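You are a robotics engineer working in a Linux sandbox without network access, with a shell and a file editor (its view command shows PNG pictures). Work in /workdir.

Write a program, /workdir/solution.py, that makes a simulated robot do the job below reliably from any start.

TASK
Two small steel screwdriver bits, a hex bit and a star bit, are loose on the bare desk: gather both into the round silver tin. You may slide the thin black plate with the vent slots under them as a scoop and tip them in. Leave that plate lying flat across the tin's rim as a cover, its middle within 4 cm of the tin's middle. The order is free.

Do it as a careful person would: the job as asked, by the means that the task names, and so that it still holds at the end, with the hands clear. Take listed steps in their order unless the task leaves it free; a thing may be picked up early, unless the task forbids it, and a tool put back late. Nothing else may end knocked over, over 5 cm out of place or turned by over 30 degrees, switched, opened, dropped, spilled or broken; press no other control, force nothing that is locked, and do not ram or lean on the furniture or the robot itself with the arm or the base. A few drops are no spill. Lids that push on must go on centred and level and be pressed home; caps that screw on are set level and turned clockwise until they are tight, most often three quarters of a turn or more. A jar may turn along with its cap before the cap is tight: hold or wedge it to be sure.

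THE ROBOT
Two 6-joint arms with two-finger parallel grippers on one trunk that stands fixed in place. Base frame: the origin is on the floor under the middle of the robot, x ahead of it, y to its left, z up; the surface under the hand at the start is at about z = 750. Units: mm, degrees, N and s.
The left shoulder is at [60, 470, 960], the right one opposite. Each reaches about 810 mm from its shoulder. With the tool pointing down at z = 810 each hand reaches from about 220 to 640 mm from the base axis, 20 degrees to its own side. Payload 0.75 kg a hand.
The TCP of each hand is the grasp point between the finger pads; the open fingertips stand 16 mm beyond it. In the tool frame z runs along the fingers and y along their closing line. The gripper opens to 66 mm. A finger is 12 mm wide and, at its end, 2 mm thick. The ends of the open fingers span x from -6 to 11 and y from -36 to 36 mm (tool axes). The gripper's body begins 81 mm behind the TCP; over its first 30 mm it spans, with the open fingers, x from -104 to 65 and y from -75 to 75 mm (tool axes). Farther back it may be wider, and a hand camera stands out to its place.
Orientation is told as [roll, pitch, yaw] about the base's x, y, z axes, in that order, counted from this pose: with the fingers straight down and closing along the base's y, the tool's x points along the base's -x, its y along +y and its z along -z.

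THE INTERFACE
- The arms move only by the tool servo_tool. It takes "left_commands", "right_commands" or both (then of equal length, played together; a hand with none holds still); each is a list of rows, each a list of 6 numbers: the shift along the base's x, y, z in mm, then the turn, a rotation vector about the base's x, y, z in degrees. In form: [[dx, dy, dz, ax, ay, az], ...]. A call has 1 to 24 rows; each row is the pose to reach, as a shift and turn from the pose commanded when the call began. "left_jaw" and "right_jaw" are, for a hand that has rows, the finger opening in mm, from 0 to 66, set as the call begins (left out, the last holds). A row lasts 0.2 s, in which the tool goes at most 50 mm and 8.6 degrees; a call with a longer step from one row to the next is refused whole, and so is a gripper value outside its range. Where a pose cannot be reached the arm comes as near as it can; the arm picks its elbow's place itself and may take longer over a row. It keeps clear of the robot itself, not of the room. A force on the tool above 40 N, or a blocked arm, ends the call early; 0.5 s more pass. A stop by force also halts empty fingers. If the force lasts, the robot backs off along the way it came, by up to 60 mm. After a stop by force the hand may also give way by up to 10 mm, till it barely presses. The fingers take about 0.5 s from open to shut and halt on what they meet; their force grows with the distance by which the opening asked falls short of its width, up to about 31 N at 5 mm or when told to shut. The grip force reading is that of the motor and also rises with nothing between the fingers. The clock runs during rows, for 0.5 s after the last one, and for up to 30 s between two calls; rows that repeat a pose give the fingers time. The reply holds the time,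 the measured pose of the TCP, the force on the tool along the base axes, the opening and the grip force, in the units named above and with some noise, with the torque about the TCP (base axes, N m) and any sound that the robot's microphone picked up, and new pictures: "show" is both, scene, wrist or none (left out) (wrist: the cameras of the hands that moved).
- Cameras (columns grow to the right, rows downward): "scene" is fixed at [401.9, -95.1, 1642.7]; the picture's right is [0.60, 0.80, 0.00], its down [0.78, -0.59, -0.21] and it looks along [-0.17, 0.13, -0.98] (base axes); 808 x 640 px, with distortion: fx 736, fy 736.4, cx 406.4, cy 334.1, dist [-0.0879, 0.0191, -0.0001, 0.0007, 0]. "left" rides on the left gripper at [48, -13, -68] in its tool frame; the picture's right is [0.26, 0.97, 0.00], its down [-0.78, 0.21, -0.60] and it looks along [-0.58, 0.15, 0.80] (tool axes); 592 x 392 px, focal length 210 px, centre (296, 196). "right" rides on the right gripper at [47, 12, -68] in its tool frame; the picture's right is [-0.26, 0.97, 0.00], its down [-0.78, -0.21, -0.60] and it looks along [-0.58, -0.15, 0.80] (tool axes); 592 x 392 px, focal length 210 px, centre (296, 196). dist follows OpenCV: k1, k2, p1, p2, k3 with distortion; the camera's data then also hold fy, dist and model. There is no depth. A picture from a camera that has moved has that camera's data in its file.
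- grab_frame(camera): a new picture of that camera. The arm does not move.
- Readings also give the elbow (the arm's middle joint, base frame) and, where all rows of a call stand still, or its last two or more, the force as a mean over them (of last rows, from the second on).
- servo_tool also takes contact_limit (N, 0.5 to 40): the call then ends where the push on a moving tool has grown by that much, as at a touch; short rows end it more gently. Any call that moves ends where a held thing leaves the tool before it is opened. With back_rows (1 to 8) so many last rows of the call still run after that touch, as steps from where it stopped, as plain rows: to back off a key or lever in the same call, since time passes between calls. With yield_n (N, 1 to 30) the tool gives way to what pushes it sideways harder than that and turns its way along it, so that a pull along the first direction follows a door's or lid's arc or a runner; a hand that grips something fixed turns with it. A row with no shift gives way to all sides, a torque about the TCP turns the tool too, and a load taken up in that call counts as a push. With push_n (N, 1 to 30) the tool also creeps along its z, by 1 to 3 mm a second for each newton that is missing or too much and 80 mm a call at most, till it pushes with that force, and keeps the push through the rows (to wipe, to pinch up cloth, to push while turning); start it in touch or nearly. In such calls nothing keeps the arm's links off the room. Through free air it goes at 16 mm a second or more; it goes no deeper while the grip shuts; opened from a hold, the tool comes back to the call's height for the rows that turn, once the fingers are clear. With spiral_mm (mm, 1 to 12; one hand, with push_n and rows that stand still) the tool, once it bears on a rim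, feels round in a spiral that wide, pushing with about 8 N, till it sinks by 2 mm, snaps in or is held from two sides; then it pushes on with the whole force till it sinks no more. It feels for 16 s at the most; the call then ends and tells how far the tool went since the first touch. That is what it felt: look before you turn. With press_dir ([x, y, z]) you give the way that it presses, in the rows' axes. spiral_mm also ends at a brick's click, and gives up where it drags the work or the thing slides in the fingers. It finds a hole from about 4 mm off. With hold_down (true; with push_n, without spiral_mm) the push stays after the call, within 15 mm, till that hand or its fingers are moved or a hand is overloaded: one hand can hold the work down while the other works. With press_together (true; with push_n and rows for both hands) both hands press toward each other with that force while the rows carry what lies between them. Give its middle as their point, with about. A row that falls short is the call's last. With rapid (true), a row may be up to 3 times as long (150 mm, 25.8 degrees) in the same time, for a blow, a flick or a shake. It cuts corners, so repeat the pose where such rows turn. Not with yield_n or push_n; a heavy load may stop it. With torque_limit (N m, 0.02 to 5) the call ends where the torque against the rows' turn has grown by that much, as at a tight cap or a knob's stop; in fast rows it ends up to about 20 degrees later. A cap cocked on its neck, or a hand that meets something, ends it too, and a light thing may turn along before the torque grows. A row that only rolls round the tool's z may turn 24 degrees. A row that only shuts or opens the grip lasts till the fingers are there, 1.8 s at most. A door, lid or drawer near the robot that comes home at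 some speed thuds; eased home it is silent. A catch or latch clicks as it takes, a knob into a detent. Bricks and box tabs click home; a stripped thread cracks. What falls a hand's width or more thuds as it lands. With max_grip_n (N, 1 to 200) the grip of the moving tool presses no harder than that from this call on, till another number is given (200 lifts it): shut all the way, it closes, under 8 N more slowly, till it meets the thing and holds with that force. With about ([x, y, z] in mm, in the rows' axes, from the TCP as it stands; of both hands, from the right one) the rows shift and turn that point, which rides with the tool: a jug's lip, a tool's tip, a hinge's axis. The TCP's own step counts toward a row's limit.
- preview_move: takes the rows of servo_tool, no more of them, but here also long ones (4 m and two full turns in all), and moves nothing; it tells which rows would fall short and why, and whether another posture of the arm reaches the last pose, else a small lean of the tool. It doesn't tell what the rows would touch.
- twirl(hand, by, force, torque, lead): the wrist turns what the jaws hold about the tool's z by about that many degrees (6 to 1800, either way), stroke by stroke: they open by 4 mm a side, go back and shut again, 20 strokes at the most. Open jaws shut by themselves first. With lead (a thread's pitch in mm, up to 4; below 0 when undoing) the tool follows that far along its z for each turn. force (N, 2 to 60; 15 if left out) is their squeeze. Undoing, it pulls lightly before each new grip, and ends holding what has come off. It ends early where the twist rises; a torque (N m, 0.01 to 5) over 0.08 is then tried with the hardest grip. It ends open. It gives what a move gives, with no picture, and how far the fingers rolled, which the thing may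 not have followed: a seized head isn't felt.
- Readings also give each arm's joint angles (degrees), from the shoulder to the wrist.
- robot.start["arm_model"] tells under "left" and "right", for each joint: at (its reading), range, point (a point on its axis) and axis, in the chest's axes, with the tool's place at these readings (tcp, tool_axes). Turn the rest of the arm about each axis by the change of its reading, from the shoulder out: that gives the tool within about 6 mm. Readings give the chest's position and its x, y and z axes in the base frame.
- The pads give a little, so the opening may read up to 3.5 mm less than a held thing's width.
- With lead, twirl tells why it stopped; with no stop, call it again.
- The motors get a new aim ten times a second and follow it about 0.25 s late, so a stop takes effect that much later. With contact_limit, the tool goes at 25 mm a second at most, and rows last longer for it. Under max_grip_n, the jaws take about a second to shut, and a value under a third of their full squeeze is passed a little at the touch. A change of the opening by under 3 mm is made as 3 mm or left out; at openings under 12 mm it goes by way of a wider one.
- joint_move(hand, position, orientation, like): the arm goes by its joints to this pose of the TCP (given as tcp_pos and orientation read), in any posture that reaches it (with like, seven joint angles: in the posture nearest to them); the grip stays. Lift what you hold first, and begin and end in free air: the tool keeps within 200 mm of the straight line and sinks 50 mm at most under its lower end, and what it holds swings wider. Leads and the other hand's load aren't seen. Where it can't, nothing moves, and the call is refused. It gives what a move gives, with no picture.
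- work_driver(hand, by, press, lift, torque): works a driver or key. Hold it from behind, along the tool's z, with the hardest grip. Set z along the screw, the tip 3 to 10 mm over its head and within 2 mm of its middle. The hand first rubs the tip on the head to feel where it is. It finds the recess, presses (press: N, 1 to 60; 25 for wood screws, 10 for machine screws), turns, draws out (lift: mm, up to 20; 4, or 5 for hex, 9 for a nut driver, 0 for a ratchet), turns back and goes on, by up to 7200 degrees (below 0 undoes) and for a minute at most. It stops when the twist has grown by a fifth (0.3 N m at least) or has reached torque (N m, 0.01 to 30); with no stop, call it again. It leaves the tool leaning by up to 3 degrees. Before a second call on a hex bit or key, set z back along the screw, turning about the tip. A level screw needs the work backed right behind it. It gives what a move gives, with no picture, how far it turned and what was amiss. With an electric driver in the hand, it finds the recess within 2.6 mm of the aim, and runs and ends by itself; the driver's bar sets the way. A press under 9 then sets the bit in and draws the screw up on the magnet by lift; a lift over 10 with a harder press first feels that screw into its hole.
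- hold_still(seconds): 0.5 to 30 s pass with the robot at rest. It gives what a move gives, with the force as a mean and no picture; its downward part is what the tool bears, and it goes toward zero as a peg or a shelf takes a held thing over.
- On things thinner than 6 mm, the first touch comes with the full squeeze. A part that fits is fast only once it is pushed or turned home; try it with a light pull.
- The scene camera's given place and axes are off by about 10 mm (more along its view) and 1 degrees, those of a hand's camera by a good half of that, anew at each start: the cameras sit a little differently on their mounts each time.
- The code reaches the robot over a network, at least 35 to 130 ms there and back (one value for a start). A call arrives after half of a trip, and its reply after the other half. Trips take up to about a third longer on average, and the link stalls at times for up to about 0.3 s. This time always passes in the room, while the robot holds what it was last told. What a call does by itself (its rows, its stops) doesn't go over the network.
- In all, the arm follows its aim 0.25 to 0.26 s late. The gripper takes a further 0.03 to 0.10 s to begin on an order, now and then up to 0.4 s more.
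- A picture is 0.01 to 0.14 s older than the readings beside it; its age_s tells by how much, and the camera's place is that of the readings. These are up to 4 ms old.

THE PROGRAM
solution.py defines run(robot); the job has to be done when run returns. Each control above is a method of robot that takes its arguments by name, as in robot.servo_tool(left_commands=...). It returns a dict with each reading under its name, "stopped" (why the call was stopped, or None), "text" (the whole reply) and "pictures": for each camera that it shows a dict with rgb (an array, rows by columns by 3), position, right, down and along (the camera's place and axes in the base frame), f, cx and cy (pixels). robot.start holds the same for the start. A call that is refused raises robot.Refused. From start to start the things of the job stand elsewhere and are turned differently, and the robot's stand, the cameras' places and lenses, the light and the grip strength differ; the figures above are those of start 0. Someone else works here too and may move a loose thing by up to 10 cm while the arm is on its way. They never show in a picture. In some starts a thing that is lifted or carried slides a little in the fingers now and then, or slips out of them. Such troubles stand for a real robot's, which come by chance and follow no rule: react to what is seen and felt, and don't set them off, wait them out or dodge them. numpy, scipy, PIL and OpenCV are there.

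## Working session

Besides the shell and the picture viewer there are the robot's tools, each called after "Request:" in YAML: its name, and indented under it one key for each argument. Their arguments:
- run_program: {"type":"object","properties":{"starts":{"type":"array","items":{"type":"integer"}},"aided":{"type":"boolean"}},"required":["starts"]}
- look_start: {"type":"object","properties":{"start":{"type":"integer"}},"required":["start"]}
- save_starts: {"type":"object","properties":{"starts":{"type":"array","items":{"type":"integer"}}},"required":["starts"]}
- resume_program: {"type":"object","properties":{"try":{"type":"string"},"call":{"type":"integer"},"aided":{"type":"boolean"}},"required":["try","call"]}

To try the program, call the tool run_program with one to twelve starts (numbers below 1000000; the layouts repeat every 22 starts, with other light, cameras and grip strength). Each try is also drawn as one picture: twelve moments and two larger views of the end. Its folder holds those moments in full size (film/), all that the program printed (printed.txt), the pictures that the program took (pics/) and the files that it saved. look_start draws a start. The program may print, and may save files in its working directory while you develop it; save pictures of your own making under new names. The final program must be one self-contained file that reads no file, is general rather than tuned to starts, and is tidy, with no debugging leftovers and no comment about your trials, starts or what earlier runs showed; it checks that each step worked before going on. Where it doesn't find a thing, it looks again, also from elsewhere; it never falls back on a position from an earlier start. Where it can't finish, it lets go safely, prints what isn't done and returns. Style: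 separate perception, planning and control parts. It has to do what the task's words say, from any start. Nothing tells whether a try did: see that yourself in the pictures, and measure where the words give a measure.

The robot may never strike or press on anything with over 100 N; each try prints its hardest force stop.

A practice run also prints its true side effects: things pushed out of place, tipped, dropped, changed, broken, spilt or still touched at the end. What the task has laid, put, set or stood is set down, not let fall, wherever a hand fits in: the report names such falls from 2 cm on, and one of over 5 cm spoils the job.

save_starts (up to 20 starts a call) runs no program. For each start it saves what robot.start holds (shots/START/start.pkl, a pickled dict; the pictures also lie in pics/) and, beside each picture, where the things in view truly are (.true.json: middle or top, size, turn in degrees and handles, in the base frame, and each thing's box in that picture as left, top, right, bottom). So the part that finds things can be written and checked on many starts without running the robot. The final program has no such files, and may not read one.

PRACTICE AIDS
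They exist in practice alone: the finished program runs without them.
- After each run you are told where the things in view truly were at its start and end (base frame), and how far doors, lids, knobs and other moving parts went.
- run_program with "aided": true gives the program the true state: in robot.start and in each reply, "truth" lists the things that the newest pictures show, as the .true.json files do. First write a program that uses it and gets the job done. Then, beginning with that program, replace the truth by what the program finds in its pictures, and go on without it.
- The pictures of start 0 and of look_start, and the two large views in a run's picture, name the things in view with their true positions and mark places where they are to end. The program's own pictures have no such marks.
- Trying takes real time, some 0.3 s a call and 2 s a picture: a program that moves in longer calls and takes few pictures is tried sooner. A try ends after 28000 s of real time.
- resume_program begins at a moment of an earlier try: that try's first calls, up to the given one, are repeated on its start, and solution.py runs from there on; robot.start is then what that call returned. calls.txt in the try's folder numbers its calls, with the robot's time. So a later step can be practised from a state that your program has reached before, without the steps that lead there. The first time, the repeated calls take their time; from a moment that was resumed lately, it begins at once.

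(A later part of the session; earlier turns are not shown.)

```bash
cd /workdir && wc -l src/*.py && cat build.sh && cat src/a_head.py src/b_per.py
```

```text
  124 src/a_head.py
  589 src/b_per.py
  216 src/c_plan.py
  207 src/d_ctl.py
  362 src/e_job.py
 1498 total
#!/bin/bash
# build.sh [final | experiment files...]
cd /workdir
cat src/a_head.py src/b_per.py src/c_plan.py src/d_ctl.py src/e_job.py > solution.py
[ "$1" = final ] || cat "$@" dev/rec.py < /dev/null >> solution.py
python3 -m py_compile solution.py
"""Gather two screwdriver bits into the tin and lay the vented plate on its rim.

The bits are pinched off the desk one by one and set down inside the tin. The plate is pinched
by its long edges, with both fingertips levelled on the desk by the hand camera.

The arms' readings are some millimetres and degrees off, so all fine work is done in the frame
of the working arm's own readings: its camera is located from the outline of its fingers, and
things are measured with that camera just before they are touched.

Units: mm, degrees, N.
"""
from copy import copy
from dataclasses import dataclass
from itertools import chain, product

import cv2
import numpy as np
from scipy.ndimage import map_coordinates
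from scipy.optimize import least_squares
from scipy.spatial.transform import Rotation

# ======================================================================================
# The things and the robot
# ======================================================================================

DESK_Z = 750.0
WORK_AREA = (np.array([220.0, -380.0]), np.array([680.0, 420.0]))
BIT_COUNT = 2
BIT_LENGTH, BIT_WIDTH = 28.0, 4.0
PLATE_LENGTH, PLATE_WIDTH, PLATE_THICKNESS = 100.0, 54.0, 1.5
PLATE_SIDES = np.array([[0, 1, 0], [0, -1, 0], [1, 0, 0], [-1, 0, 0]], float)     # two flanks, two ends
TIN_RADIUS, TIN_HEIGHT = 43.0, 27.0
CLUTTER_HEIGHT = 35.0    # taken for all other things near the work

UP = np.array([0.0, 0.0, 1.0])
TOOL_DOWN = np.diag([-1.0, 1.0, -1.0])
JAW_OPEN = 66.0
# Outline of a finger in tool axes, y counted outward from its gripping face:
# the outer edge on the camera's side, the end, and the edge away from the camera.
FINGER_EDGES = np.array([[[8.2, 2.23, 16.0], [13.06, 12.6, -8.0]],
                         [[8.2, -0.07, 16.1], [-1.5, -0.13, 14.68]],
                         [[-1.4, -0.01, 14.68], [-21.37, 5.5, -40.0]]])
TIP_CORNERS = np.array([[8.2, 0.0, 16.1], [-1.5, 0.0, 14.7]])


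# ======================================================================================
# Geometry
# ======================================================================================

def turn(vector):
    """Rotation matrix of a rotation vector."""
    return Rotation.from_rotvec(np.asarray(vector, float), degrees=True).as_matrix()


def turn_vector(matrix):
    return Rotation.from_matrix(matrix).as_rotvec(degrees=True)


def unit(vector):
    return vector / np.linalg.norm(vector, axis=-1, keepdims=True)


def heading(vector):
    return float(np.degrees(np.arctan2(vector[1], vector[0])))


def angle_between(a, b):
    return float(np.degrees(np.arccos(np.clip(unit(a) @ unit(b), -1.0, 1.0))))


def tilt(pose):
    return angle_between(pose.axes[:, 2], UP)


def flat_distance(a, b):
    return float(np.linalg.norm(a[:2] - b[:2]))


def tool_axes(yaw, pitch=0.0, roll=0.0):
    """Axes of a tool that faces along yaw; a negative pitch swings the fingertips forward."""
    return turn([0, 0, yaw]) @ turn([0, pitch, 0]) @ turn([roll, 0, 0]) @ TOOL_DOWN


@dataclass
class Pose:
    """A place and three axes (the columns of a matrix)."""
    at: np.ndarray
    axes: np.ndarray

    def __matmul__(self, other):
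        return Pose(self.to_outer(other.at), self.axes @ other.axes)

    def inverse(self):
        return Pose(-self.at @ self.axes, self.axes.T)

    def to_outer(self, points):
        return self.at + np.asarray(points) @ self.axes.T

    def to_inner(self, points):
        return (np.asarray(points) - self.at) @ self.axes

    def moved(self, shift, rotation=(0, 0, 0)):
        return Pose(self.at + shift, turn(rotation) @ self.axes)

    def step_to(self, other):
        """Shift and rotation vector that lead to the other pose."""
        return np.r_[other.at - self.at, turn_vector(other.axes @ self.axes.T)]


def lying(x, y, z, yaw=0.0):
    return Pose(np.array([x, y, z], float), turn([0, 0, yaw]))


def pointing(thing, way):
    """A thing's pose, turned end for end if need be so that its x points roughly a given way."""
    return thing if thing.axes[:2, 0] @ way[:2] >= 0 else thing @ lying(0, 0, 0, 180)


def on_both_fingers(points, opening):
    """Points given for one finger, placed on both (tool axes)."""
    outward = np.asarray(points, float) + [0.0, opening / 2, 0.0]
    return np.concatenate([outward * [1, -1, 1], outward])


# ======================================================================================
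# Perception
# ======================================================================================

def camera_pose(picture):
    axes = np.array([picture["right"], picture["down"], picture["along"]], float).T
    return Pose(np.array(picture["position"], float), Rotation.from_matrix(axes).as_matrix())


class View:
    """A picture with its camera; for a hand camera also with what the fingers hide."""

    def __init__(self, picture, pose=None):
        self.rgb = np.asarray(picture["rgb"], np.float32)
        self.pose = pose or camera_pose(picture)
        self.focal = np.array([picture["f"], picture.get("fy", picture["f"])])
        self.centre = np.array([picture["cx"], picture["cy"]]) - 0.5
        self.distortion = np.asarray(picture.get("dist", np.zeros(5)), float)
        self.open = np.zeros(self.rgb.shape[:2], np.uint8)
        self.open[2:-2, 2:-2] = 1

    def project(self, points):
        local = self.pose.to_inner(points)
        depth = np.maximum(local[..., 2], 1.0)
        x, y = np.clip(local[..., 0] / depth, -9, 9), np.clip(local[..., 1] / depth, -9, 9)
        if self.distortion.any():
            k1, k2, p1, p2, k3 = self.distortion
            r2 = np.minimum(x * x + y * y, 1.0)
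            gain = 1 + r2 * (k1 + r2 * (k2 + r2 * k3))
            x, y = (x * gain + 2 * p1 * x * y + p2 * (r2 + 2 * x * x),
                    y * gain + 2 * p2 * x * y + p1 * (r2 + 2 * y * y))
        return np.stack([x, y], -1) * self.focal + self.centre

    def without(self, points):
        """The same view with the convex hull of some points hidden."""
        other, hull = copy(self), cv2.convexHull(np.round(self.project(points)).astype(np.int32))
        other.open = cv2.polylines(cv2.fillConvexPoly(self.open.copy(), hull, 0), [hull], True, 0, 6)
        return other

    def without_fingers(self, tool, opening):
        body = np.r_[FINGER_EDGES.reshape(-1, 3), [[22, 45, -22], [10, 80, -40], [-45, 8, -62]]]
        first, second = np.split(tool.to_outer(on_both_fingers(body, opening)), 2)
        return self.without(first).without(second)

    def shows(self, pixels):
        return sample(self.open, pixels, order=0, mode="constant") > 0


def sample(image, pixels, order=1, mode="nearest"):
    return map_coordinates(image, [pixels[..., 1], pixels[..., 0]], order=order, mode=mode)


def warmth(rgb):
    """High on wood, even in glare or shade; low on the plate, even where it shines."""
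    return rgb[..., 0] - 0.5 * rgb[..., 2]


def yellowness(rgb):
    return (rgb[..., 0] - rgb[..., 2]) / (rgb.sum(-1) + 40.0)


def woodiness(rgb):
    """As warmth, but as high in deep shade as in full light."""
    return np.minimum(warmth(rgb) + 400 * np.maximum(yellowness(rgb) - 0.1, 0), 125)


def ramp(value, low, high):
    return np.clip((value - low) / (high - low), 0.0, 1.0)


def find_steps(image, pixels, normals, reach):
    """The strongest rise along each normal: its place and the levels before and after it."""
    offsets = np.arange(-reach - 3, reach + 3.01, 0.5)
    profile = sample(image, pixels[:, None] + normals[:, None] * offsets[:, None])
    peak = np.argmax((profile[:, 4:] - profile[:, :-4])[:, 4:-4], axis=1) + 6
    window = np.take_along_axis(profile, peak[:, None] + np.arange(-6, 7), axis=1)
    low, high = window[:, :2].mean(1), window[:, -2:].mean(1)
    share = np.clip((high[:, None] - window) / np.maximum(high - low, 1e-3)[:, None], -0.2, 1.2)
    place = offsets[peak] + 0.5 * (share.sum(1) - 6.5)
    return pixels + normals * place[:, None], low, high


@dataclass
class Outline:
    """Points on a thing's edges, with the direction along the edge and the one out of it."""
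    points: np.ndarray
    along: np.ndarray
    outward: np.ndarray

    def in_view(self, view, pose):
        """The points' pixels and the outward normals of the edges in the picture."""
        pixels, ahead, out = (view.project(pose.to_outer(self.points + step))
                              for step in (0.0, 0.5 * self.along, 0.5 * self.outward))
        normals = unit((ahead - pixels)[:, ::-1] * [1, -1] + 1e-9)
        return pixels, normals * np.sign(((out - pixels) * normals).sum(1))[:, None]


@dataclass
class Fit:
    pose: Pose
    seen: np.ndarray      # outline points that the picture could show
    matched: np.ndarray   # outline points that lie on an edge in the picture

    @property
    def share(self):
        return self.matched.sum() / max(self.seen.sum(), 1)


def place_outline(view, image, outline, poses, shifts, width, rise):
    """Of all poses with all shifts, the one that has most of the outline on a full rise of the image."""
    scores = []
    for pose in poses:
        inner, outer = (view.project(pose.to_outer(outline.points + way * outline.outward) + shifts[:, None])
                        for way in (-width / 2, width / 2))
        steps = np.clip(sample(image, outer) - sample(image, inner), -rise / 3, rise)
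        scores.append((steps * view.shows(outer)).sum(1))
    pose, shift = np.unravel_index(np.argmax(scores), np.shape(scores))
    return poses[pose].moved(shifts[shift])


def level_shifts(most, step):
    steps = np.arange(-most, most + 0.1, step)
    return np.array(list(product(steps, steps, [0.0])))


def fit_outline(view, image, outline, start, is_edge, reaches, spread, slack=1.0):
    """Move a pose till its outline lies on the edges in the image.

    reaches: how far (pixels) each round looks; spread: how far the pose may stray (6 values);
    slack: the distance (pixels) within which an edge counts as matched.
    """
    change = np.zeros(7)      # shift, turn, and a little bleed of the bright side over all edges
    spread = np.r_[spread, 1.5]

    def place(change):
        return outline.in_view(view, start.moved(change[:3], change[3:6]))

    for reach in reaches:
        pixels, normals = place(change)
        edges, low, high = find_steps(image, pixels, normals, reach)
        seen = view.shows(pixels)
        good = seen & view.shows(edges) & is_edge(low, high)
        if good.sum() < 12:
            return None

        def misfit(change):
            pixels, normals = place(change)
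            return ((edges - pixels) * normals).sum(1)[good] - 0.7 * np.tanh(change[6])

        scale = max(reach / 5, 0.35 * slack)
        change = least_squares(lambda c: np.r_[misfit(c), scale * c / spread], change,
                               loss="cauchy", f_scale=scale, max_nfev=30).x
    matched = good.copy()
    matched[good] = np.abs(misfit(change)) < slack
    return Fit(start.moved(change[:3], change[3:6]), seen, matched)


# ---- The hand camera's place on the gripper ------------------------------------------

def finger_outline(opening):
    """Outline of both fingers, and the number of the edge that each point lies on."""
    spans = [(0.06, 1.0, 20), (0.2, 0.8, 10), (0.06, 0.9, 24)] * 2
    outwards = [[1, 0, 0], [0, 0, 1], [-1, 0, 0]] * 2
    points, along, outward, edge = [], [], [], []
    for number, (a, b) in enumerate(on_both_fingers(FINGER_EDGES, opening)):
        for share in np.linspace(*spans[number]):
            points.append(a + share * (b - a))
            along.append(unit(b - a))
            outward.append(outwards[number] if number % 3 == 0 else [0, 1 if number < 3 else -1, 0])
            edge.append(number)
    return Outline(np.array(points), np.array(along), np.array(outward, float)), np.array(edge)


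def locate_camera(picture, nominal, opening):
    """The camera's pose in tool axes from the fingers' outline; None if that is unclear."""
    view = View(picture, nominal)
    grey = view.rgb.mean(2)
    outline, edge = finger_outline(opening)
    _, normals = outline.in_view(view, lying(0, 0, 0))
    shifts = np.array(list(product(np.arange(-18, 19, 2.0), np.arange(-14, 15, 2.0),
                                   np.arange(-24, 25, 2.0))))
    pixels = view.project(outline.points + shifts[:, None])
    inside, outside = sample(grey, pixels - 4 * normals), sample(grey, pixels + 4 * normals)
    score = (np.clip(outside - inside, -20, 40) - np.clip(inside - 90, 0, 30)) @ (1.0 + (edge % 3 == 1))
    fit = fit_outline(view, grey, outline, lying(*shifts[np.argmax(score)]),
                      lambda low, high: (high - low > 22) & (low < 100), (8, 4, 2),
                      [20, 20, 20, 1, 1, 1], slack=0.6)
    if fit is None or (np.bincount(edge[fit.matched]) >= 6).sum() < 5 or fit.share < 0.7:
        return None
    return fit.pose.inverse() @ nominal


# ---- Top views, in which things have their true size ---------------------------------

class TopView:
    """A picture redrawn on a level plane; rows run along y and columns along x."""

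    def __init__(self, view, z, step, near=None, radius=None):
        low, high = WORK_AREA if near is None else (near[:2] - radius, near[:2] + radius)
        self.origin, self.step = low, step
        x, y = np.meshgrid(np.arange(low[0], high[0], step), np.arange(low[1], high[1], step))
        self.points = np.stack([x, y, np.full_like(x, z)], -1)
        self.pixels = view.project(self.points).astype(np.float32)
        rays = self.points - view.pose.at
        steep = -rays[..., 2] > 0.38 * np.linalg.norm(rays, axis=-1)
        self.rgb = cv2.remap(view.rgb, self.pixels, None, cv2.INTER_LINEAR)
        self.seen = (view.shows(self.pixels) & steep).astype(np.float32)

    def point(self, row, column):
        return self.points[row, column]

    def cells(self, points):
        return (np.asarray(points)[..., :2] - self.origin) / self.step

    def distances(self, point):
        return np.linalg.norm(self.points[..., :2] - point[:2], axis=-1)

    def filled(self):
        """The picture with hidden cells filled in from the seen ones near them."""
        near = cv2.blur(self.rgb * self.seen[..., None], (25, 25))
        near /= cv2.blur(self.seen, (25, 25))[..., None] + 1e-6
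        return np.where(self.seen[..., None] > 0, self.rgb, near.clip(0, 255))

    def shifted(self, image, shift):
        """The image's values at some distance (x, y) from each cell."""
        matrix = np.c_[np.eye(2), -shift / self.step]
        return cv2.warpAffine(image, matrix, image.shape[1::-1], borderMode=cv2.BORDER_REPLICATE)
< truncated lines 365-442 >
...ion of a bar, with x toward its thick end; None if no bit has its size."""
    along, across = np.meshgrid(np.arange(-22, 22.1, 0.5), np.arange(-4.5, 4.6, 0.5))
    for _ in range(3):
        patch = sample(steel * top.seen, top.cells(guess.to_outer(np.stack([along, across, 0 * along], -1))))
        weight = np.clip(patch - 0.25 * patch.max(), 0, None)
        girth = weight.sum(0)
        solid = np.flatnonzero(girth > 0.12 * girth.max())
        if len(solid) < 20:
            return None
        first, last = along[0, solid[0]], along[0, solid[-1]]
        slope, offset = np.polyfit(along.ravel(), across.ravel(), 1, w=np.sqrt(weight.ravel()))
        middle = (first + last) / 2
        guess = guess @ lying(middle, offset + slope * middle, 0, np.degrees(np.arctan(slope)))
    if not 0.72 < (last - first) / BIT_LENGTH < 1.3:
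        return None
    thick_ahead = (weight * (along - middle)).sum() > 0
    return guess if thick_ahead else guess @ lying(0, 0, 0, 180)


def stands_alone(view, bar, score):
    """Whether a bar is no part of a larger thing; a very clear one may have something at one side."""
    along, across = np.meshgrid(np.arange(-21, 21.1, 0.5), np.arange(-8, 8.1, 0.5))
    pixels = view.project(bar.to_outer(np.stack([along, across, 0 * along], -1)))
    yellow, seen = sample(yellowness(view.rgb), pixels), view.shows(pixels)
    zones = [(np.abs(along - 7 * end) < 7) & (side * across > 4.5) for end in (-1, 1) for side in (-1, 1)]
    zones += [(end * along > 17.5) & (np.abs(across) < 4) for end in (-1, 1)]
    core = np.median(yellow[(np.abs(along) < 12) & (np.abs(across) < 1.1)])
    steps = sorted(np.percentile(yellow[zone & seen], 25) - core for zone in zones if (zone & seen).sum() > 5)
    return len(steps) > 2 and (steps[0] > max(0.43 * steps[-1], 0.03) or (score > 0.28 and steps[2] > 0.12))


# ---- The tin -------------------------------------------------------------------------

def rim_outline():
    angles = np.radians(np.arange(0, 360, 3))
    outward = np.stack([np.cos(angles), np.sin(angles), 0 * angles], -1)
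    return Outline(TIN_RADIUS * outward, np.cross(UP, outward), outward)


def rim_points(rim):
    return rim.at + rim_outline().points


def find_tin(view, desk_z=DESK_Z, near=None, radius=None):
    """A pale grey disc with a sharp rim and mostly desk round it; the pose is that of the rim."""
    top = TopView(view, desk_z + TIN_HEIGHT, 2.0, near, radius)
    x, y = top.kernel_grid(TIN_RADIUS + 12)
    ring = np.hypot(x, y) - TIN_RADIUS
    grey = top.rgb.mean(2)
    colourless = ramp(np.abs(yellowness(top.rgb)), 0.16, 0.08)
    rough = np.abs(np.log(grey + 20) - cv2.GaussianBlur(np.log(grey + 20), (0, 0), 2.0))
    sharp = ramp(cv2.dilate(rough, np.ones((3, 3))), 0.04, 0.2)
    score = (ramp(top.average(colourless, ring < -5, 0.85), 0.6, 1.0)
             * ramp(top.average(top.wood(), np.abs(ring - 7) < 4, 0.55), 0.2, 1.0)
             * ramp(top.average(grey, ring < -12, 70.0), 45, 85)
             * ramp(top.average(sharp, np.abs(ring + 1) < 2, 0.5), 0.3, 1.0))
    found = [Sighting(lying(*top.point(row, column)), float(score[row, column]))
             for row, column in top.peaks(score, 0.1, 40, 1)]
    return found[0] if found else None


def fit_rim(view, guess):
    """The rim's middle in three dimensions, from a close view and a guess that may be 2 cm off."""
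    yellow, outline = cv2.GaussianBlur(yellowness(view.rgb), (0, 0), 0.7), rim_outline()
    start = place_outline(view, yellow, outline, [guess.moved(up * UP) for up in (-4, 0, 4)],
                          level_shifts(21, 1.5), 3.0, 0.09)
    fit = fit_outline(view, yellow, outline, start, lambda low, high: (high - low > 0.04) & (low < 0.16),
                      (4, 3), [20, 20, 4, 1.5, 1.5, 0.01], slack=2.0)
    if fit is None or abs(fit.pose.at[2] - guess.at[2]) > 15 or tilt(fit.pose) > 9:
        return None
    return fit if fit.matched.sum() >= 22 and fit.share > 0.55 else None


def measure_tin(view, desk_z, near):
    """The pose of the tin's rim from a close view, wherever near a point the tin stands."""
    found = find_tin(view, desk_z, near, 150)
    for guess in ([found.pose] if found else []) + [lying(*near[:2], desk_z + TIN_HEIGHT)]:
        fit = fit_rim(view, guess)
        if fit is not None:
            return lying(*fit.pose.at)
    return None


def tin_has_left(view, rim):
    """Whether bare desk shows through what can be seen of the tin's opening."""
    top = TopView(view, rim.at[2], 1.0, rim.at, TIN_RADIUS)
    opening = (top.distances(rim.at) < TIN_RADIUS - 2) & (top.seen > 0)
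    return top.wood()[opening].sum() > 0.5 * opening.sum() + 20


def count_bits_in_tin(view, rim):
    """The number of bars of a bit's size that are warmer in tone than the tin's floor."""
    top = TopView(view, rim.at[2] - TIN_HEIGHT + 3, 0.5, rim.at, TIN_RADIUS)
    floor = cv2.medianBlur(top.filled().astype(np.uint8), 31).astype(np.float32)
    tint = np.clip((yellowness(top.rgb) - yellowness(floor)) / 0.03, -1, 1)
    contrast = ramp(np.abs(np.log((top.rgb.sum(-1) + 30) / (floor.sum(-1) + 30))), 0.0, 0.2)
    steel = 0.6 * tint + 0.4 * contrast
    on_floor = top.distances(rim.at) < TIN_RADIUS - 9

    def bar_score(yaw):
        along, across = top.kernel_grid(16, yaw)
        thirds = []
        for middle in (-8, 0, 8):
            left, core, right = (top.average(steel, (np.abs(along - middle) < 4.5) & (np.abs(across - aside) < 1.1), 0.0)
                                 for aside in (-4, 0, 4))
            thirds.append(core - (left + right) / 2)
        return on_floor * (0.6 * np.min(thirds, axis=0) + 0.4 * np.mean(thirds, axis=0))

    yaws = np.arange(0, 180, 7.5)
    for count in range(BIT_COUNT):
        scores = np.array([bar_score(yaw) for yaw in yaws])
        turned, row, column = np.unravel_index(np.argmax(scores), scores.shape)
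        if scores.max() < 0.42:
            return count
        local = np.abs(lying(*top.point(row, column), yaws[turned]).to_inner(top.points))
        steel[(local[..., 0] < BIT_LENGTH / 2 + 4) & (local[..., 1] < BIT_WIDTH / 2 + 1)] = 0.2
    return BIT_COUNT


# ---- The plate -----------------------------------------------------------------------

def plate_outline(spacing=2.0, sides=range(4)):
    """Outline of the plate's top face (x along it), and the side that each point lies on."""
    half = np.array([PLATE_LENGTH, PLATE_WIDTH, 0.0]) / 2
    points, along, outward, side = [], [], [], []
    for number in sides:
        out = PLATE_SIDES[number]
        direction = np.cross(UP, out)
        span = np.abs(direction) @ half - 5
        for offset in np.arange(-span, span + 0.1, spacing):
            points.append(out * half + offset * direction)
            along.append(direction)
            outward.append(out)
            side.append(number)
    return Outline(np.array(points), np.array(along), np.array(outward)), np.array(side)


def find_plate(view, z=DESK_Z, near=None, radius=None, least=0.32):
    """A grey rectangle of the plate's size with a sharp step to a warmer tone along three or four sides."""
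    top = TopView(view, z + PLATE_THICKNESS, 2.0, near, radius)
    warm, yellow = warmth(top.rgb), yellowness(top.rgb)
    cues = np.dstack([ramp(warm, 125, 85) * ramp(yellow, 0.22, 0.12), top.seen, warm / 35, yellow / 0.14])
    a, b = PLATE_LENGTH / 2, PLATE_WIDTH / 2
    best, best_yaw = np.zeros(warm.shape), np.zeros(warm.shape)
    for yaw in range(0, 180, 5):
        along, across = top.kernel_grid(np.hypot(a, b), yaw)
        end, flank = turn([0, 0, yaw])[:2, :2].T
        sides = []
        for step, line in ((5 * end, (np.abs(along - a + 1) < 1.2) & (np.abs(across) < b - 3)),
                           (4 * flank, (np.abs(across - b) < 1.2) & (np.abs(along) < a - 6))):
            pair = top.shifted(cues, -step), top.shifted(cues, step)
            for way in (1, -1):
                inner, outer = pair[::way]
                rise = np.maximum(outer[..., 2] - inner[..., 2], outer[..., 3] - inner[..., 3])
                rise = np.where(inner[..., 1] * outer[..., 1] > 0.99, inner[..., 0] * np.clip(rise, -0.3, 1), 0.4)
                sides.append(top.average(rise, line[::way, ::way], 0.4))
        inside = top.average(cues[..., 0], (np.abs(along) < a - 5) & (np.abs(across) < b - 4), 0.7)
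        sides = np.clip(np.sort(sides, axis=0), 0, 1)
        score = ramp(inside, 0.5, 0.95) * (0.5 * sides[0] + 0.5 * sides[1]) * sides[2] * sides[3]
        best_yaw[score > best] = yaw
        best = np.maximum(best, score)
    found = [Sighting(lying(*top.point(row, column), best_yaw[row, column]), float(best[row, column]))
             for row, column in top.peaks(cv2.blur(best.astype(np.float32), (3, 3)), least, 40, 1)]
    return found[0] if found else None


def fit_plate(view, guess, error=4.0, sides=range(4), least_sides=3, sway=15.0):
    """The full pose of the plate's top face from a close view; error and sway: how far off the guess may be."""
    outline, side = plate_outline(sides=sides)
    facing = ((guess.to_inner(view.pose.at) - outline.points) * outline.outward).sum(1) > 0
    outline.points[facing, 2] -= PLATE_THICKNESS
    scale = view.focal[0] / np.linalg.norm(guess.at - view.pose.at)
    fit = fit_outline(view, warmth(view.rgb), outline, guess,
                      lambda low, high: (high - low > 12) & (low < 125),
                      (round(error * scale) + 2, round(error * scale / 2) + 2, 3, 2),
                      sway * np.array([2, 2, 2, 1, 1, 1]))
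    if fit is None:
        return None
    counts = np.bincount(side[fit.matched], minlength=4)
    return fit if (counts >= 5).sum() >= least_sides and counts.sum() >= 40 and fit.share > 0.55 else None


def plate_corners(plate, margin=0.0):
    half = np.array([PLATE_LENGTH / 2 + margin, PLATE_WIDTH / 2 + margin, 0.0])
    return plate.to_outer(half * [[1, 1, 0], [1, -1, 0], [-1, -1, 0], [-1, 1, 0]])


def track_plate(view, guess, rim):
    """As fit_plate, from very close, for a plate that has kept its tilt but may seem a centimetre off."""
    sides = [0, 1] + [end for end in (2, 3) if not is_propped(guess, rim)
                      or flat_distance(guess.to_outer(PLATE_SIDES[end] * PLATE_LENGTH / 2), rim.at) > TIN_RADIUS]
    poses = [guess.moved(up * UP, yaw * UP) for up in range(-6, 7, 2) for yaw in (-1.5, 0, 1.5)]
    placed = place_outline(view, woodiness(view.rgb), plate_outline(5.5, sides)[0], poses,
                           level_shifts(12, 1.5), 2.0, 60.0)
    fits = [fit_plate(view, start, error, sides, 2, 2.5) for start, error in ((guess, 3.0), (placed, 1.0))]
    fits = [fit for fit in fits if fit and angle_between(fit.pose.axes[:, 2], guess.axes[:, 2]) < 5]
    return max(fits, key=lambda fit: fit.share, default=None)


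def leaning_poses(level, desk_z):
    """A level pose tipped in all the ways that the tin could prop up, with one corner on the desk."""
    poses = []
    for roll, pitch in product(range(-36, 37, 12), range(-36, 37, 9)):
        pose = level @ Pose(np.zeros(3), turn([roll, pitch, 0]))
        if 14 < tilt(pose) < 40:
            poses.append(pose.moved(UP * (desk_z + PLATE_THICKNESS - plate_corners(pose)[:, 2].min())))
    return poses


def is_at_tin(plate, rim):
    """Whether the plate is near enough to the tin to lie on it or against it."""
    return flat_distance(plate.at, rim.at) < TIN_RADIUS + 0.6 * PLATE_LENGTH


def is_propped(plate, rim):
    """Whether the plate is held up over or against the tin."""
    return is_at_tin(plate, rim) and plate.at[2] > rim.at[2] - 0.7 * TIN_HEIGHT


def can_rest(plate, desk_z, rim):
    """Whether the desk or the tin could bear the plate in this pose."""
    lowest = plate_corners(plate)[:, 2].min() - desk_z
    at_tin = is_at_tin(plate, rim)
    return tilt(plate) < (42 if at_tin else 15) and -18 < lowest < 15 + at_tin * TIN_HEIGHT


def guess_plate(view, desk_z, near, rim):
    """Rough poses of the plate as lying on the desk, on the tin and against it."""
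    image, outline = woodiness(view.rgb), plate_outline(5.5)[0]
    for height in (0.0, TIN_HEIGHT, 0.6 * TIN_HEIGHT):
        found = find_plate(view, desk_z + height, near, 140, least=0.1)
        if found is None or not can_rest(found.pose, desk_z, rim):
            continue
        for slip in (0, -24, 24) if height else (0,):      # the rim may be taken for an end of the plate
            poses = [found.pose @ lying(slip, 0, 0, yaw) for yaw in range(-10, 11, 5)]
            if 0 < height < TIN_HEIGHT:
                poses = [pose for level in poses for pose in leaning_poses(level, desk_z)]
            yield place_outline(view, image, outline, poses, level_shifts(12, 3), 5.0, 30.0)


def measure_plate(view, desk_z, near, rim):
    """The pose of the plate from a close view, whether it lies on the desk, on the tin or against it."""
    fits = []
    for guess in guess_plate(view, desk_z, near, rim):
        fit = fit_plate(view, guess) or fit_plate(view.without(rim_points(rim)), guess)
        if fit is None or not can_rest(fit.pose, desk_z, rim) or np.abs(guess.step_to(fit.pose)).max() > 20:
            continue
        fits.append(fit)
        if fit.share > 0.9 and fit.matched.sum() > 90:
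            break
    return max(fits, key=lambda fit: fit.matched.sum()).pose if fits else None


# ---- What stands in the fingers' way -------------------------------------------------

def walls(feet, heights):
    """Points at the foot, middle and top of upright walls."""
    return np.concatenate([feet + share * np.reshape(heights, (-1, 1)) * UP for share in (0.0, 0.5, 1.0)])


def tin_wall(rim):
    return walls(rim_points(rim) - TIN_HEIGHT * UP, TIN_HEIGHT)


def find_obstacles(view, desk_z, near, rim, plate):
    """Points on the sides of the things round a place, but for the plate; the desk's edge has no height."""
    top = TopView(view, desk_z, 2.0, near, 130)
    patch = np.ones((5, 5))
    wood = top.wood() * top.seen > 0.85
    if not wood.any():
        return tin_wall(rim)
    yellow, light = (cue / np.median(cue[wood]) for cue in (yellowness(top.rgb), top.rgb.sum(-1)))
    least_step = 0.18 + 0.25 * ramp(light, 0.9, 1.2)      # glare also pales the desk, but softly
    border = cv2.morphologyEx((yellow < 0.72).astype(np.uint8), cv2.MORPH_OPEN, patch) > 0
    border &= (cv2.dilate(yellow * wood, patch) > yellow + least_step) & (cv2.erode(top.seen, patch) > 0)
    _, pieces, sizes, _ = cv2.connectedComponentsWithStats(border.astype(np.uint8))
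    border &= sizes[pieces, cv2.CC_STAT_AREA] >= 14
    border &= top.distances(rim.at) > TIN_RADIUS + 20
    if plate is not None:
        local = np.abs(plate.to_inner(top.points))
        border &= (local[..., 0] > PLATE_LENGTH / 2 + 5) | (local[..., 1] > PLATE_WIDTH / 2 + 5)
    behind_bare_desk = np.maximum.accumulate(cv2.erode(wood * 1.0, np.ones((3, 3))), axis=1) > 0
    return np.r_[walls(top.points[border], CLUTTER_HEIGHT * behind_bare_desk[border]), tin_wall(rim)]
```

```bash
cd /workdir && sed -n 236,322p src/b_per.py; cat src/c_plan.py
```

```text
    def average(self, image, kernel, unseen=None):
        """Mean of an image under a kernel; hidden cells count as the value unseen."""
        kernel = kernel.astype(np.float32) / kernel.sum()
        filled = np.where(self.seen > 0, image - unseen, 0).astype(np.float32)
        return cv2.filter2D(filled, -1, kernel, borderType=cv2.BORDER_CONSTANT) + unseen

    def peaks(self, score, least, apart, count):
        """Rows and columns of the best separate maxima of a score."""
        score, found = score.copy(), []
        while len(found) < count and score.max() > least:
            row, column = np.unravel_index(np.argmax(score), score.shape)
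            found.append((row, column))
            cv2.circle(score, (int(column), int(row)), int(apart / self.step), float(least), -1)
        return found

    def wood(self):
        """How much each cell looks like bare desk, 0 to 1."""
        rgb = cv2.GaussianBlur(self.rgb, (0, 0), 0.7)
        red, green = rgb[..., 0], rgb[..., 1]
        glare = ramp(red, 110, 200)
        return (ramp(yellowness(rgb) + 0.06 * glare, 0.10, 0.16) * ramp(red, 45, 75)
                * ramp(green / (red + 1), 0.55, 0.64))


@dataclass
class Sighting:
    pose: Pose
    score: float


# ---- The bits ------------------------------------------------------------------------

def find_bits(view, desk_z=DESK_Z, near=None, radius=None):
    """Short steel-coloured bars with bare desk all round them, the clearest first."""
    top = TopView(view, desk_z + BIT_WIDTH / 2, 1.0, near, radius)
    ground = cv2.medianBlur(top.filled().astype(np.uint8), 21).astype(np.float32)
    gain = (top.rgb[..., 0] + 1) / (ground[..., 0] + 1)
    steel = (top.rgb[..., 2] - ground[..., 2] * np.minimum(gain, 1.1)) / (ground[..., 0] + 10)
    bare = (ramp(np.abs(yellowness(top.rgb) - yellowness(ground)), 0.10, 0.05)
            * ramp(gain, 0.4, 0.6) * ramp(top.rgb[..., 1] / (top.rgb[..., 0] + 1), 0.55, 0.64)
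            * ramp(yellowness(ground), 0.03, 0.06) * ramp(ground[..., 0], 45, 70))
    steel = np.clip(steel, -0.1, 0.4) * ramp(gain, 0.45, 0.7)
    best, best_yaw = np.zeros(gain.shape, np.float32), np.zeros(gain.shape)
    for yaw in np.arange(0, 180, 10.0):
        along, across = top.kernel_grid(24, yaw)
        core = ramp(np.abs(across), 2.2, 1.0)
        halves = [top.average(steel, core * (np.abs(along - s * 7) < 6.5), 0.0) for s in (-1, 1)]
        bands = [(np.abs(along - s * 20) < 2.5) & (np.abs(across) < 3) for s in (-1, 1)]
        bands += [(np.abs(across - s * 6) < 1.6) & (np.abs(along) < 18) for s in (-1, 1)]
        around = np.min([top.average(bare, band, 0.6) for band in bands], axis=0)
        score = (np.minimum(*halves) + 0.25 * np.maximum(*halves)) * ramp(around, 0.45, 0.85)
        best_yaw[score > best] = yaw
        best = np.maximum(best, score).astype(np.float32)
    found = []
    for row, column in top.peaks(best, 0.06, 8, 12):
        pose = centre_on_bar(top, steel, lying(*top.point(row, column), best_yaw[row, column]))
        if (pose is not None and stands_alone(view, pose, best[row, column])
                and all(flat_distance(pose.at, other.pose.at) > 6 for other in found)):
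            found.append(Sighting(pose, float(best[row, column])))
    return found


def nearest_bit(view, desk_z, near, radius):
    """The pose of the clearest bit within some distance of a point, from a close view."""
    found = [bit for bit in find_bits(view, desk_z, near, radius + 30) if flat_distance(bit.pose.at, near) < radius]
    return found[0].pose if found and found[0].score > 0.12 else None


def centre_on_bar(top, steel, guess):
    """Middle and direction of a bar, with x toward its thick end; None if no bit has its size."""
    along, across = np.meshgrid(np.arange(-22, 22.1, 0.5), np.arange(-4.5, 4.6, 0.5))
    for _ in range(3):
        patch = sample(steel * top.seen, top.cells(guess.to_outer(np.stack([along, across, 0 * along], -1))))
        weight = np.clip(patch - 0.25 * patch.max(), 0, None)
        girth = weight.sum(0)
        solid = np.flatnonzero(girth > 0.12 * girth.max())
        if len(solid) < 20:
            return None
        first, last = along[0, solid[0]], along[0, solid[-1]]
        slope, offset = np.polyfit(along.ravel(), across.ravel(), 1, w=np.sqrt(weight.ravel()))
        middle = (first + last) / 2
        guess = guess @ lying(middle, offset + slope * middle, 0, np.degrees(np.arctan(slope)))
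    if not 0.72 < (last - first) / BIT_LENGTH < 1.3:
        return None
    thick_ahead = (weight * (along - middle)).sum() > 0
    return guess if thick_ahead else guess @ lying(0, 0, 0, 180)

# ======================================================================================
# Planning
# ======================================================================================

MOST_STRETCH = 0.945     # share of its full span to which an arm is stretched
TRAVEL_HEIGHT = 70.0     # of an empty hand
LOOK_HEIGHT = 55.0       # of the fingertips over what the hand camera is to measure
SEARCH_HEIGHT = 90.0
CARRY_HEIGHT = 43.0      # just over the rim, so that nothing can fall far
RELEASE_HEIGHT = 8.0     # just over what already lies in the tin
SEARCH_PLACES = [(380, 60), (380, 210), (500, 190), (500, 60)]     # on either side
# Lowest corners of the gripper's body and of its camera (tool axes).
BODY_CORNERS = np.array([[x, y, -81.0] for x in (-104, 65) for y in (-75, 75)] + [[60.0, 0.0, -58.0]])


class Kinematics:
    """One arm's joints, from the robot's arm model."""

    def __init__(self, model, chest):
        self.movable = [j for j, axis in enumerate(model["axis"]) if any(axis)]
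        self.rest = np.array(model["at"])[self.movable]
        self.points = chest.to_outer(np.array(model["point"])[self.movable])
        self.axes = np.array(model["axis"])[self.movable] @ chest.axes.T
        self.tcp = chest.to_outer(model["tcp"])
        self.shoulder, elbow, wrist = self.points[[1, 2, 4]]
        self.span = np.linalg.norm(elbow - self.shoulder) + np.linalg.norm(wrist - elbow)
        self.hand_length = np.linalg.norm(self.tcp - wrist)

    def jacobian(self, joints):
        """Shift and turn of the tool for one degree of each joint."""
        frame, axes, points = lying(0, 0, 0), [], []
        for axis, point, angle in zip(self.axes, self.points, joints - self.rest):
            axes.append(frame.axes @ axis)
            points.append(frame.to_outer(point))
            rotation = turn(axis * angle)
            frame = frame @ Pose(point - rotation @ point, rotation)
        levers = frame.to_outer(self.tcp) - np.array(points)
        return np.c_[np.radians(np.cross(axes, levers)), axes].T

    def stretch(self, tool):
        return np.linalg.norm(tool.at - self.hand_length * tool.axes[:, 2] - self.shoulder) / self.span

    def reaches(self, tool, spare=0.0):
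        """Whether the arm gets to a pose and to the room above it."""
        return max(self.stretch(tool), self.stretch(tool.moved(55 * UP))) < MOST_STRETCH - spare

    def outward(self, point):
        """The heading from the shoulder to a point."""
        return heading(point - self.shoulder)

    def facing(self, thing):
        """The thing's pose with its x pointing away from the shoulder."""
        return pointing(thing, thing.at - self.shoulder)


def tips_at(point, axes, depth=BIT_WIDTH):
    """The tool pose that has the middle of the fingertips' lowest few millimetres at a point."""
    corners = TIP_CORNERS @ axes.T
    lowest = corners[:, 2].min()
    weights = np.clip(depth - (corners[:, 2] - lowest), 0.3, None)
    return Pose(point - np.r_[np.average(corners[:, :2], 0, weights), lowest], axes)


def tips_height(tool, opening=0.0):
    """Height of the lowest corner of each fingertip."""
    return tool.to_outer(on_both_fingers(TIP_CORNERS, opening))[:, 2].reshape(2, 2).min(1)


def clears_desk(tool, desk_z):
    """Whether the gripper's body stays above all that lies on the desk."""
    return tool.to_outer(BODY_CORNERS)[:, 2].min() > desk_z + CLUTTER_HEIGHT + 3


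def finger_gap(tool, opening, obstacles):
    """The least gap between the tapering fingers and some points; below 0 where they would meet."""
    x, y, z = tool.to_inner(obstacles).T
    back = np.maximum(16 - z, 0)
    return np.max([np.abs(y) - opening / 2 - 2.2 - 0.48 * back, x - 8.2 - 0.2 * back, -x - 1.5 - 0.36 * back,
                   z - 16], axis=0).min()


@dataclass
class BitGrasp:
    """A pinch across a bit's thick half or, where a finger has no room beside it, by its two ends."""
    by_ends: bool
    pitch: float
    roll: float
    spare: float
    cost: float = 0.0

    @property
    def width(self):
        return BIT_LENGTH if self.by_ends else BIT_WIDTH

    @property
    def opening(self):
        return self.width + self.spare

    def pose(self, kinematics, bit, desk_z):
        """The tool with its lower fingertip on the desk."""
        spot = bit @ (lying(0, 0, 0, 90) if self.by_ends else lying(5, 0, 0))
        axes = tool_axes(heading(kinematics.facing(spot).axes[:, 0]), self.pitch, self.roll)
        tool = tips_at(np.r_[spot.at[:2], desk_z], axes)
        return tool.moved(UP * (desk_z - tips_height(tool, self.opening).min()))


def plan_bit_grasps(kinematics, bit, desk_z, obstacles):
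    """The grasps that are in reach; those come first that are upright, wide and clear of all else."""
    pitches = (4, -6, -16, -26, 14, 24)
    grasps = [BitGrasp(False, *way) for way in product(pitches, (0, 5, -5, 10, -10, 15, -15), (16, 12, 9))]
    grasps += [BitGrasp(True, pitch, 0, 12) for pitch in pitches]
    usable = []
    for grasp in grasps:
        tool = grasp.pose(kinematics, bit, desk_z)
        if kinematics.reaches(tool) and clears_desk(tool, desk_z):
            grasp.cost = (0.15 * abs(grasp.pitch - 4) + 0.03 * abs(grasp.roll) * grasp.opening
                          + 0.3 * (16 - grasp.spare) + 9.0 * grasp.by_ends + 3.0 * kinematics.stretch(tool)
                          + 2.0 * max(0.0, 4 - finger_gap(tool, grasp.opening, obstacles)))
            usable.append(grasp)
    return sorted(usable, key=lambda grasp: grasp.cost)


def over_tin_floor(rim, axes, aside):
    """The tool in the tin, with the fingers well clear of its wall."""
    shift = (aside * axes[:, 1] + 10 * axes[:, 2]) * [1, 1, 0]
    return tips_at(rim.at + shift + (RELEASE_HEIGHT - TIN_HEIGHT) * UP, axes)


def plan_tin_visit(kinematics, rim, axes):
    """Tool axes that reach into the tin: the given ones if they do, else the most upright."""
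    options = [axes] + [tool_axes(kinematics.outward(rim.at), pitch) for pitch in range(0, -41, -5)]
    return next((axes for axes in options if kinematics.reaches(over_tin_floor(rim, axes, 0))), None)


def plan_look(kinematics, mount, point, height):
    """The most upright pose from which the hand camera sees a point just short of the fingertips."""
    for pitch in range(0, -41, -5):
        tool = tips_at(point + height * UP, tool_axes(kinematics.outward(point), pitch))
        camera = tool @ mount
        ray = camera.axes @ [0.0, -0.33, 1.0]
        tool = tool.moved(point - camera.at - ray * (point[2] - camera.at[2]) / ray[2])
        if kinematics.stretch(tool) < MOST_STRETCH:
            break
    return tool


def plan_search(kinematics, mount, desk_z):
    """Poses in reach from which the hand camera sees the arm's own half of the desk."""
    side = np.sign(kinematics.shoulder[1])
    tools = [plan_look(kinematics, mount, np.array([x, side * y, desk_z]), SEARCH_HEIGHT) for x, y in SEARCH_PLACES]
    return [tool for tool in tools if kinematics.stretch(tool) < MOST_STRETCH]


@dataclass
class PlateGrasp:
    """A pinch across the plate's long edges, some way from its middle."""
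    pitch: float
    along: float = 0.0
    cost: float = 0.0

    @property
    def grip(self):
        """The tool's pose in the plate's frame, with the fingertips level with its underside."""
        return tips_at(np.array([self.along, 0, -PLATE_THICKNESS]), tool_axes(0, self.pitch), PLATE_THICKNESS)


def plan_laying(kinematics, plate, rim):
    """The plate on the rim, lengthwise to the way it comes, so that if dropped it slides back that way."""
    outward = kinematics.outward(rim.at)
    way = heading(plate.axes[:, 0] if flat_distance(plate.at, rim.at) < TIN_RADIUS else rim.at - plate.at)
    return lying(*(rim.at + PLATE_THICKNESS * UP), outward + np.clip((way - outward + 90) % 180 - 90, -40, 40))


def plan_plate_grasps(kinematics, plate, rim):
    """The grasps that reach both the plate and the tin; those come first that are upright and central."""
    plate, laid, usable = kinematics.facing(plate), plan_laying(kinematics, plate, rim), []
    for grasp in (PlateGrasp(*way) for way in product(range(5, -41, -5), range(-30, 31, 10))):
        tools = plate @ grasp.grip, laid @ grasp.grip
        if all(kinematics.reaches(tool) and clears_desk(tool, rim.at[2] - TIN_HEIGHT) for tool in tools):
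            grasp.cost = (0.2 * abs(grasp.pitch + 10) + 0.4 * abs(grasp.along)
                          + 2.0 * (not all(kinematics.reaches(tool, 0.02) for tool in tools)))
            if is_propped(plate, rim):
                grasp.cost += 2.0 * max(0.0, 4 - finger_gap(tools[0].moved(-4 * UP), JAW_OPEN, tin_wall(rim)))
            usable.append(grasp)
    return sorted(usable, key=lambda grasp: grasp.cost)


def plan_plate_look(kinematics, plate, rim, height):
    """A pose from which the hand camera sees the whole plate and the desk beside it."""
    z = rim.at[2] if is_at_tin(plate, rim) else plate.at[2]
    level = lying(*plate.at[:2], z, heading(kinematics.facing(plate).axes[:, 0]))
    tools = [level @ lying(-0.4 * height, 0, height) @ PlateGrasp(pitch).grip for pitch in range(-5, -36, -5)]
    return next((tool for tool in tools if kinematics.stretch(tool) < MOST_STRETCH), tools[-1])


def plan_plate_shift(kinematics, plate, grip, obstacles):
    """The shortest slide that leaves room for both fingers beside the plate; None if none is needed."""
    flat = lying(*plate.at[:2], obstacles[:, 2].min() + PLATE_THICKNESS, heading(plate.axes[:, 0]))
    if finger_gap(flat @ grip, JAW_OPEN, obstacles) > 0:
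        return None
    costs = {}
    for x, y in product(range(-75, 76, 5), repeat=2):
        moved = flat.moved([x, y, 0])
        if kinematics.reaches(moved @ grip):
            room = (np.abs(moved.to_inner(obstacles)[:, :2]) - [PLATE_LENGTH / 2, PLATE_WIDTH / 2]).max(1).min()
            lack = max(0.0, 7 - finger_gap(moved @ grip, JAW_OPEN, obstacles)) + 2 * max(0.0, 8 - room)
            costs[x, y] = np.hypot(x, y) + 6 * lack
    best = min(costs, key=costs.get, default=(0, 0))
    return np.array([*best, 0.0]) if any(best) else None


def covers(plate, rim):
    """Whether the plate lies flat on the rim, near its middle."""
    return flat_distance(plate.at, rim.at) < 26 and tilt(plate) < 13 and abs(plate.at[2] - rim.at[2]) < 10
```

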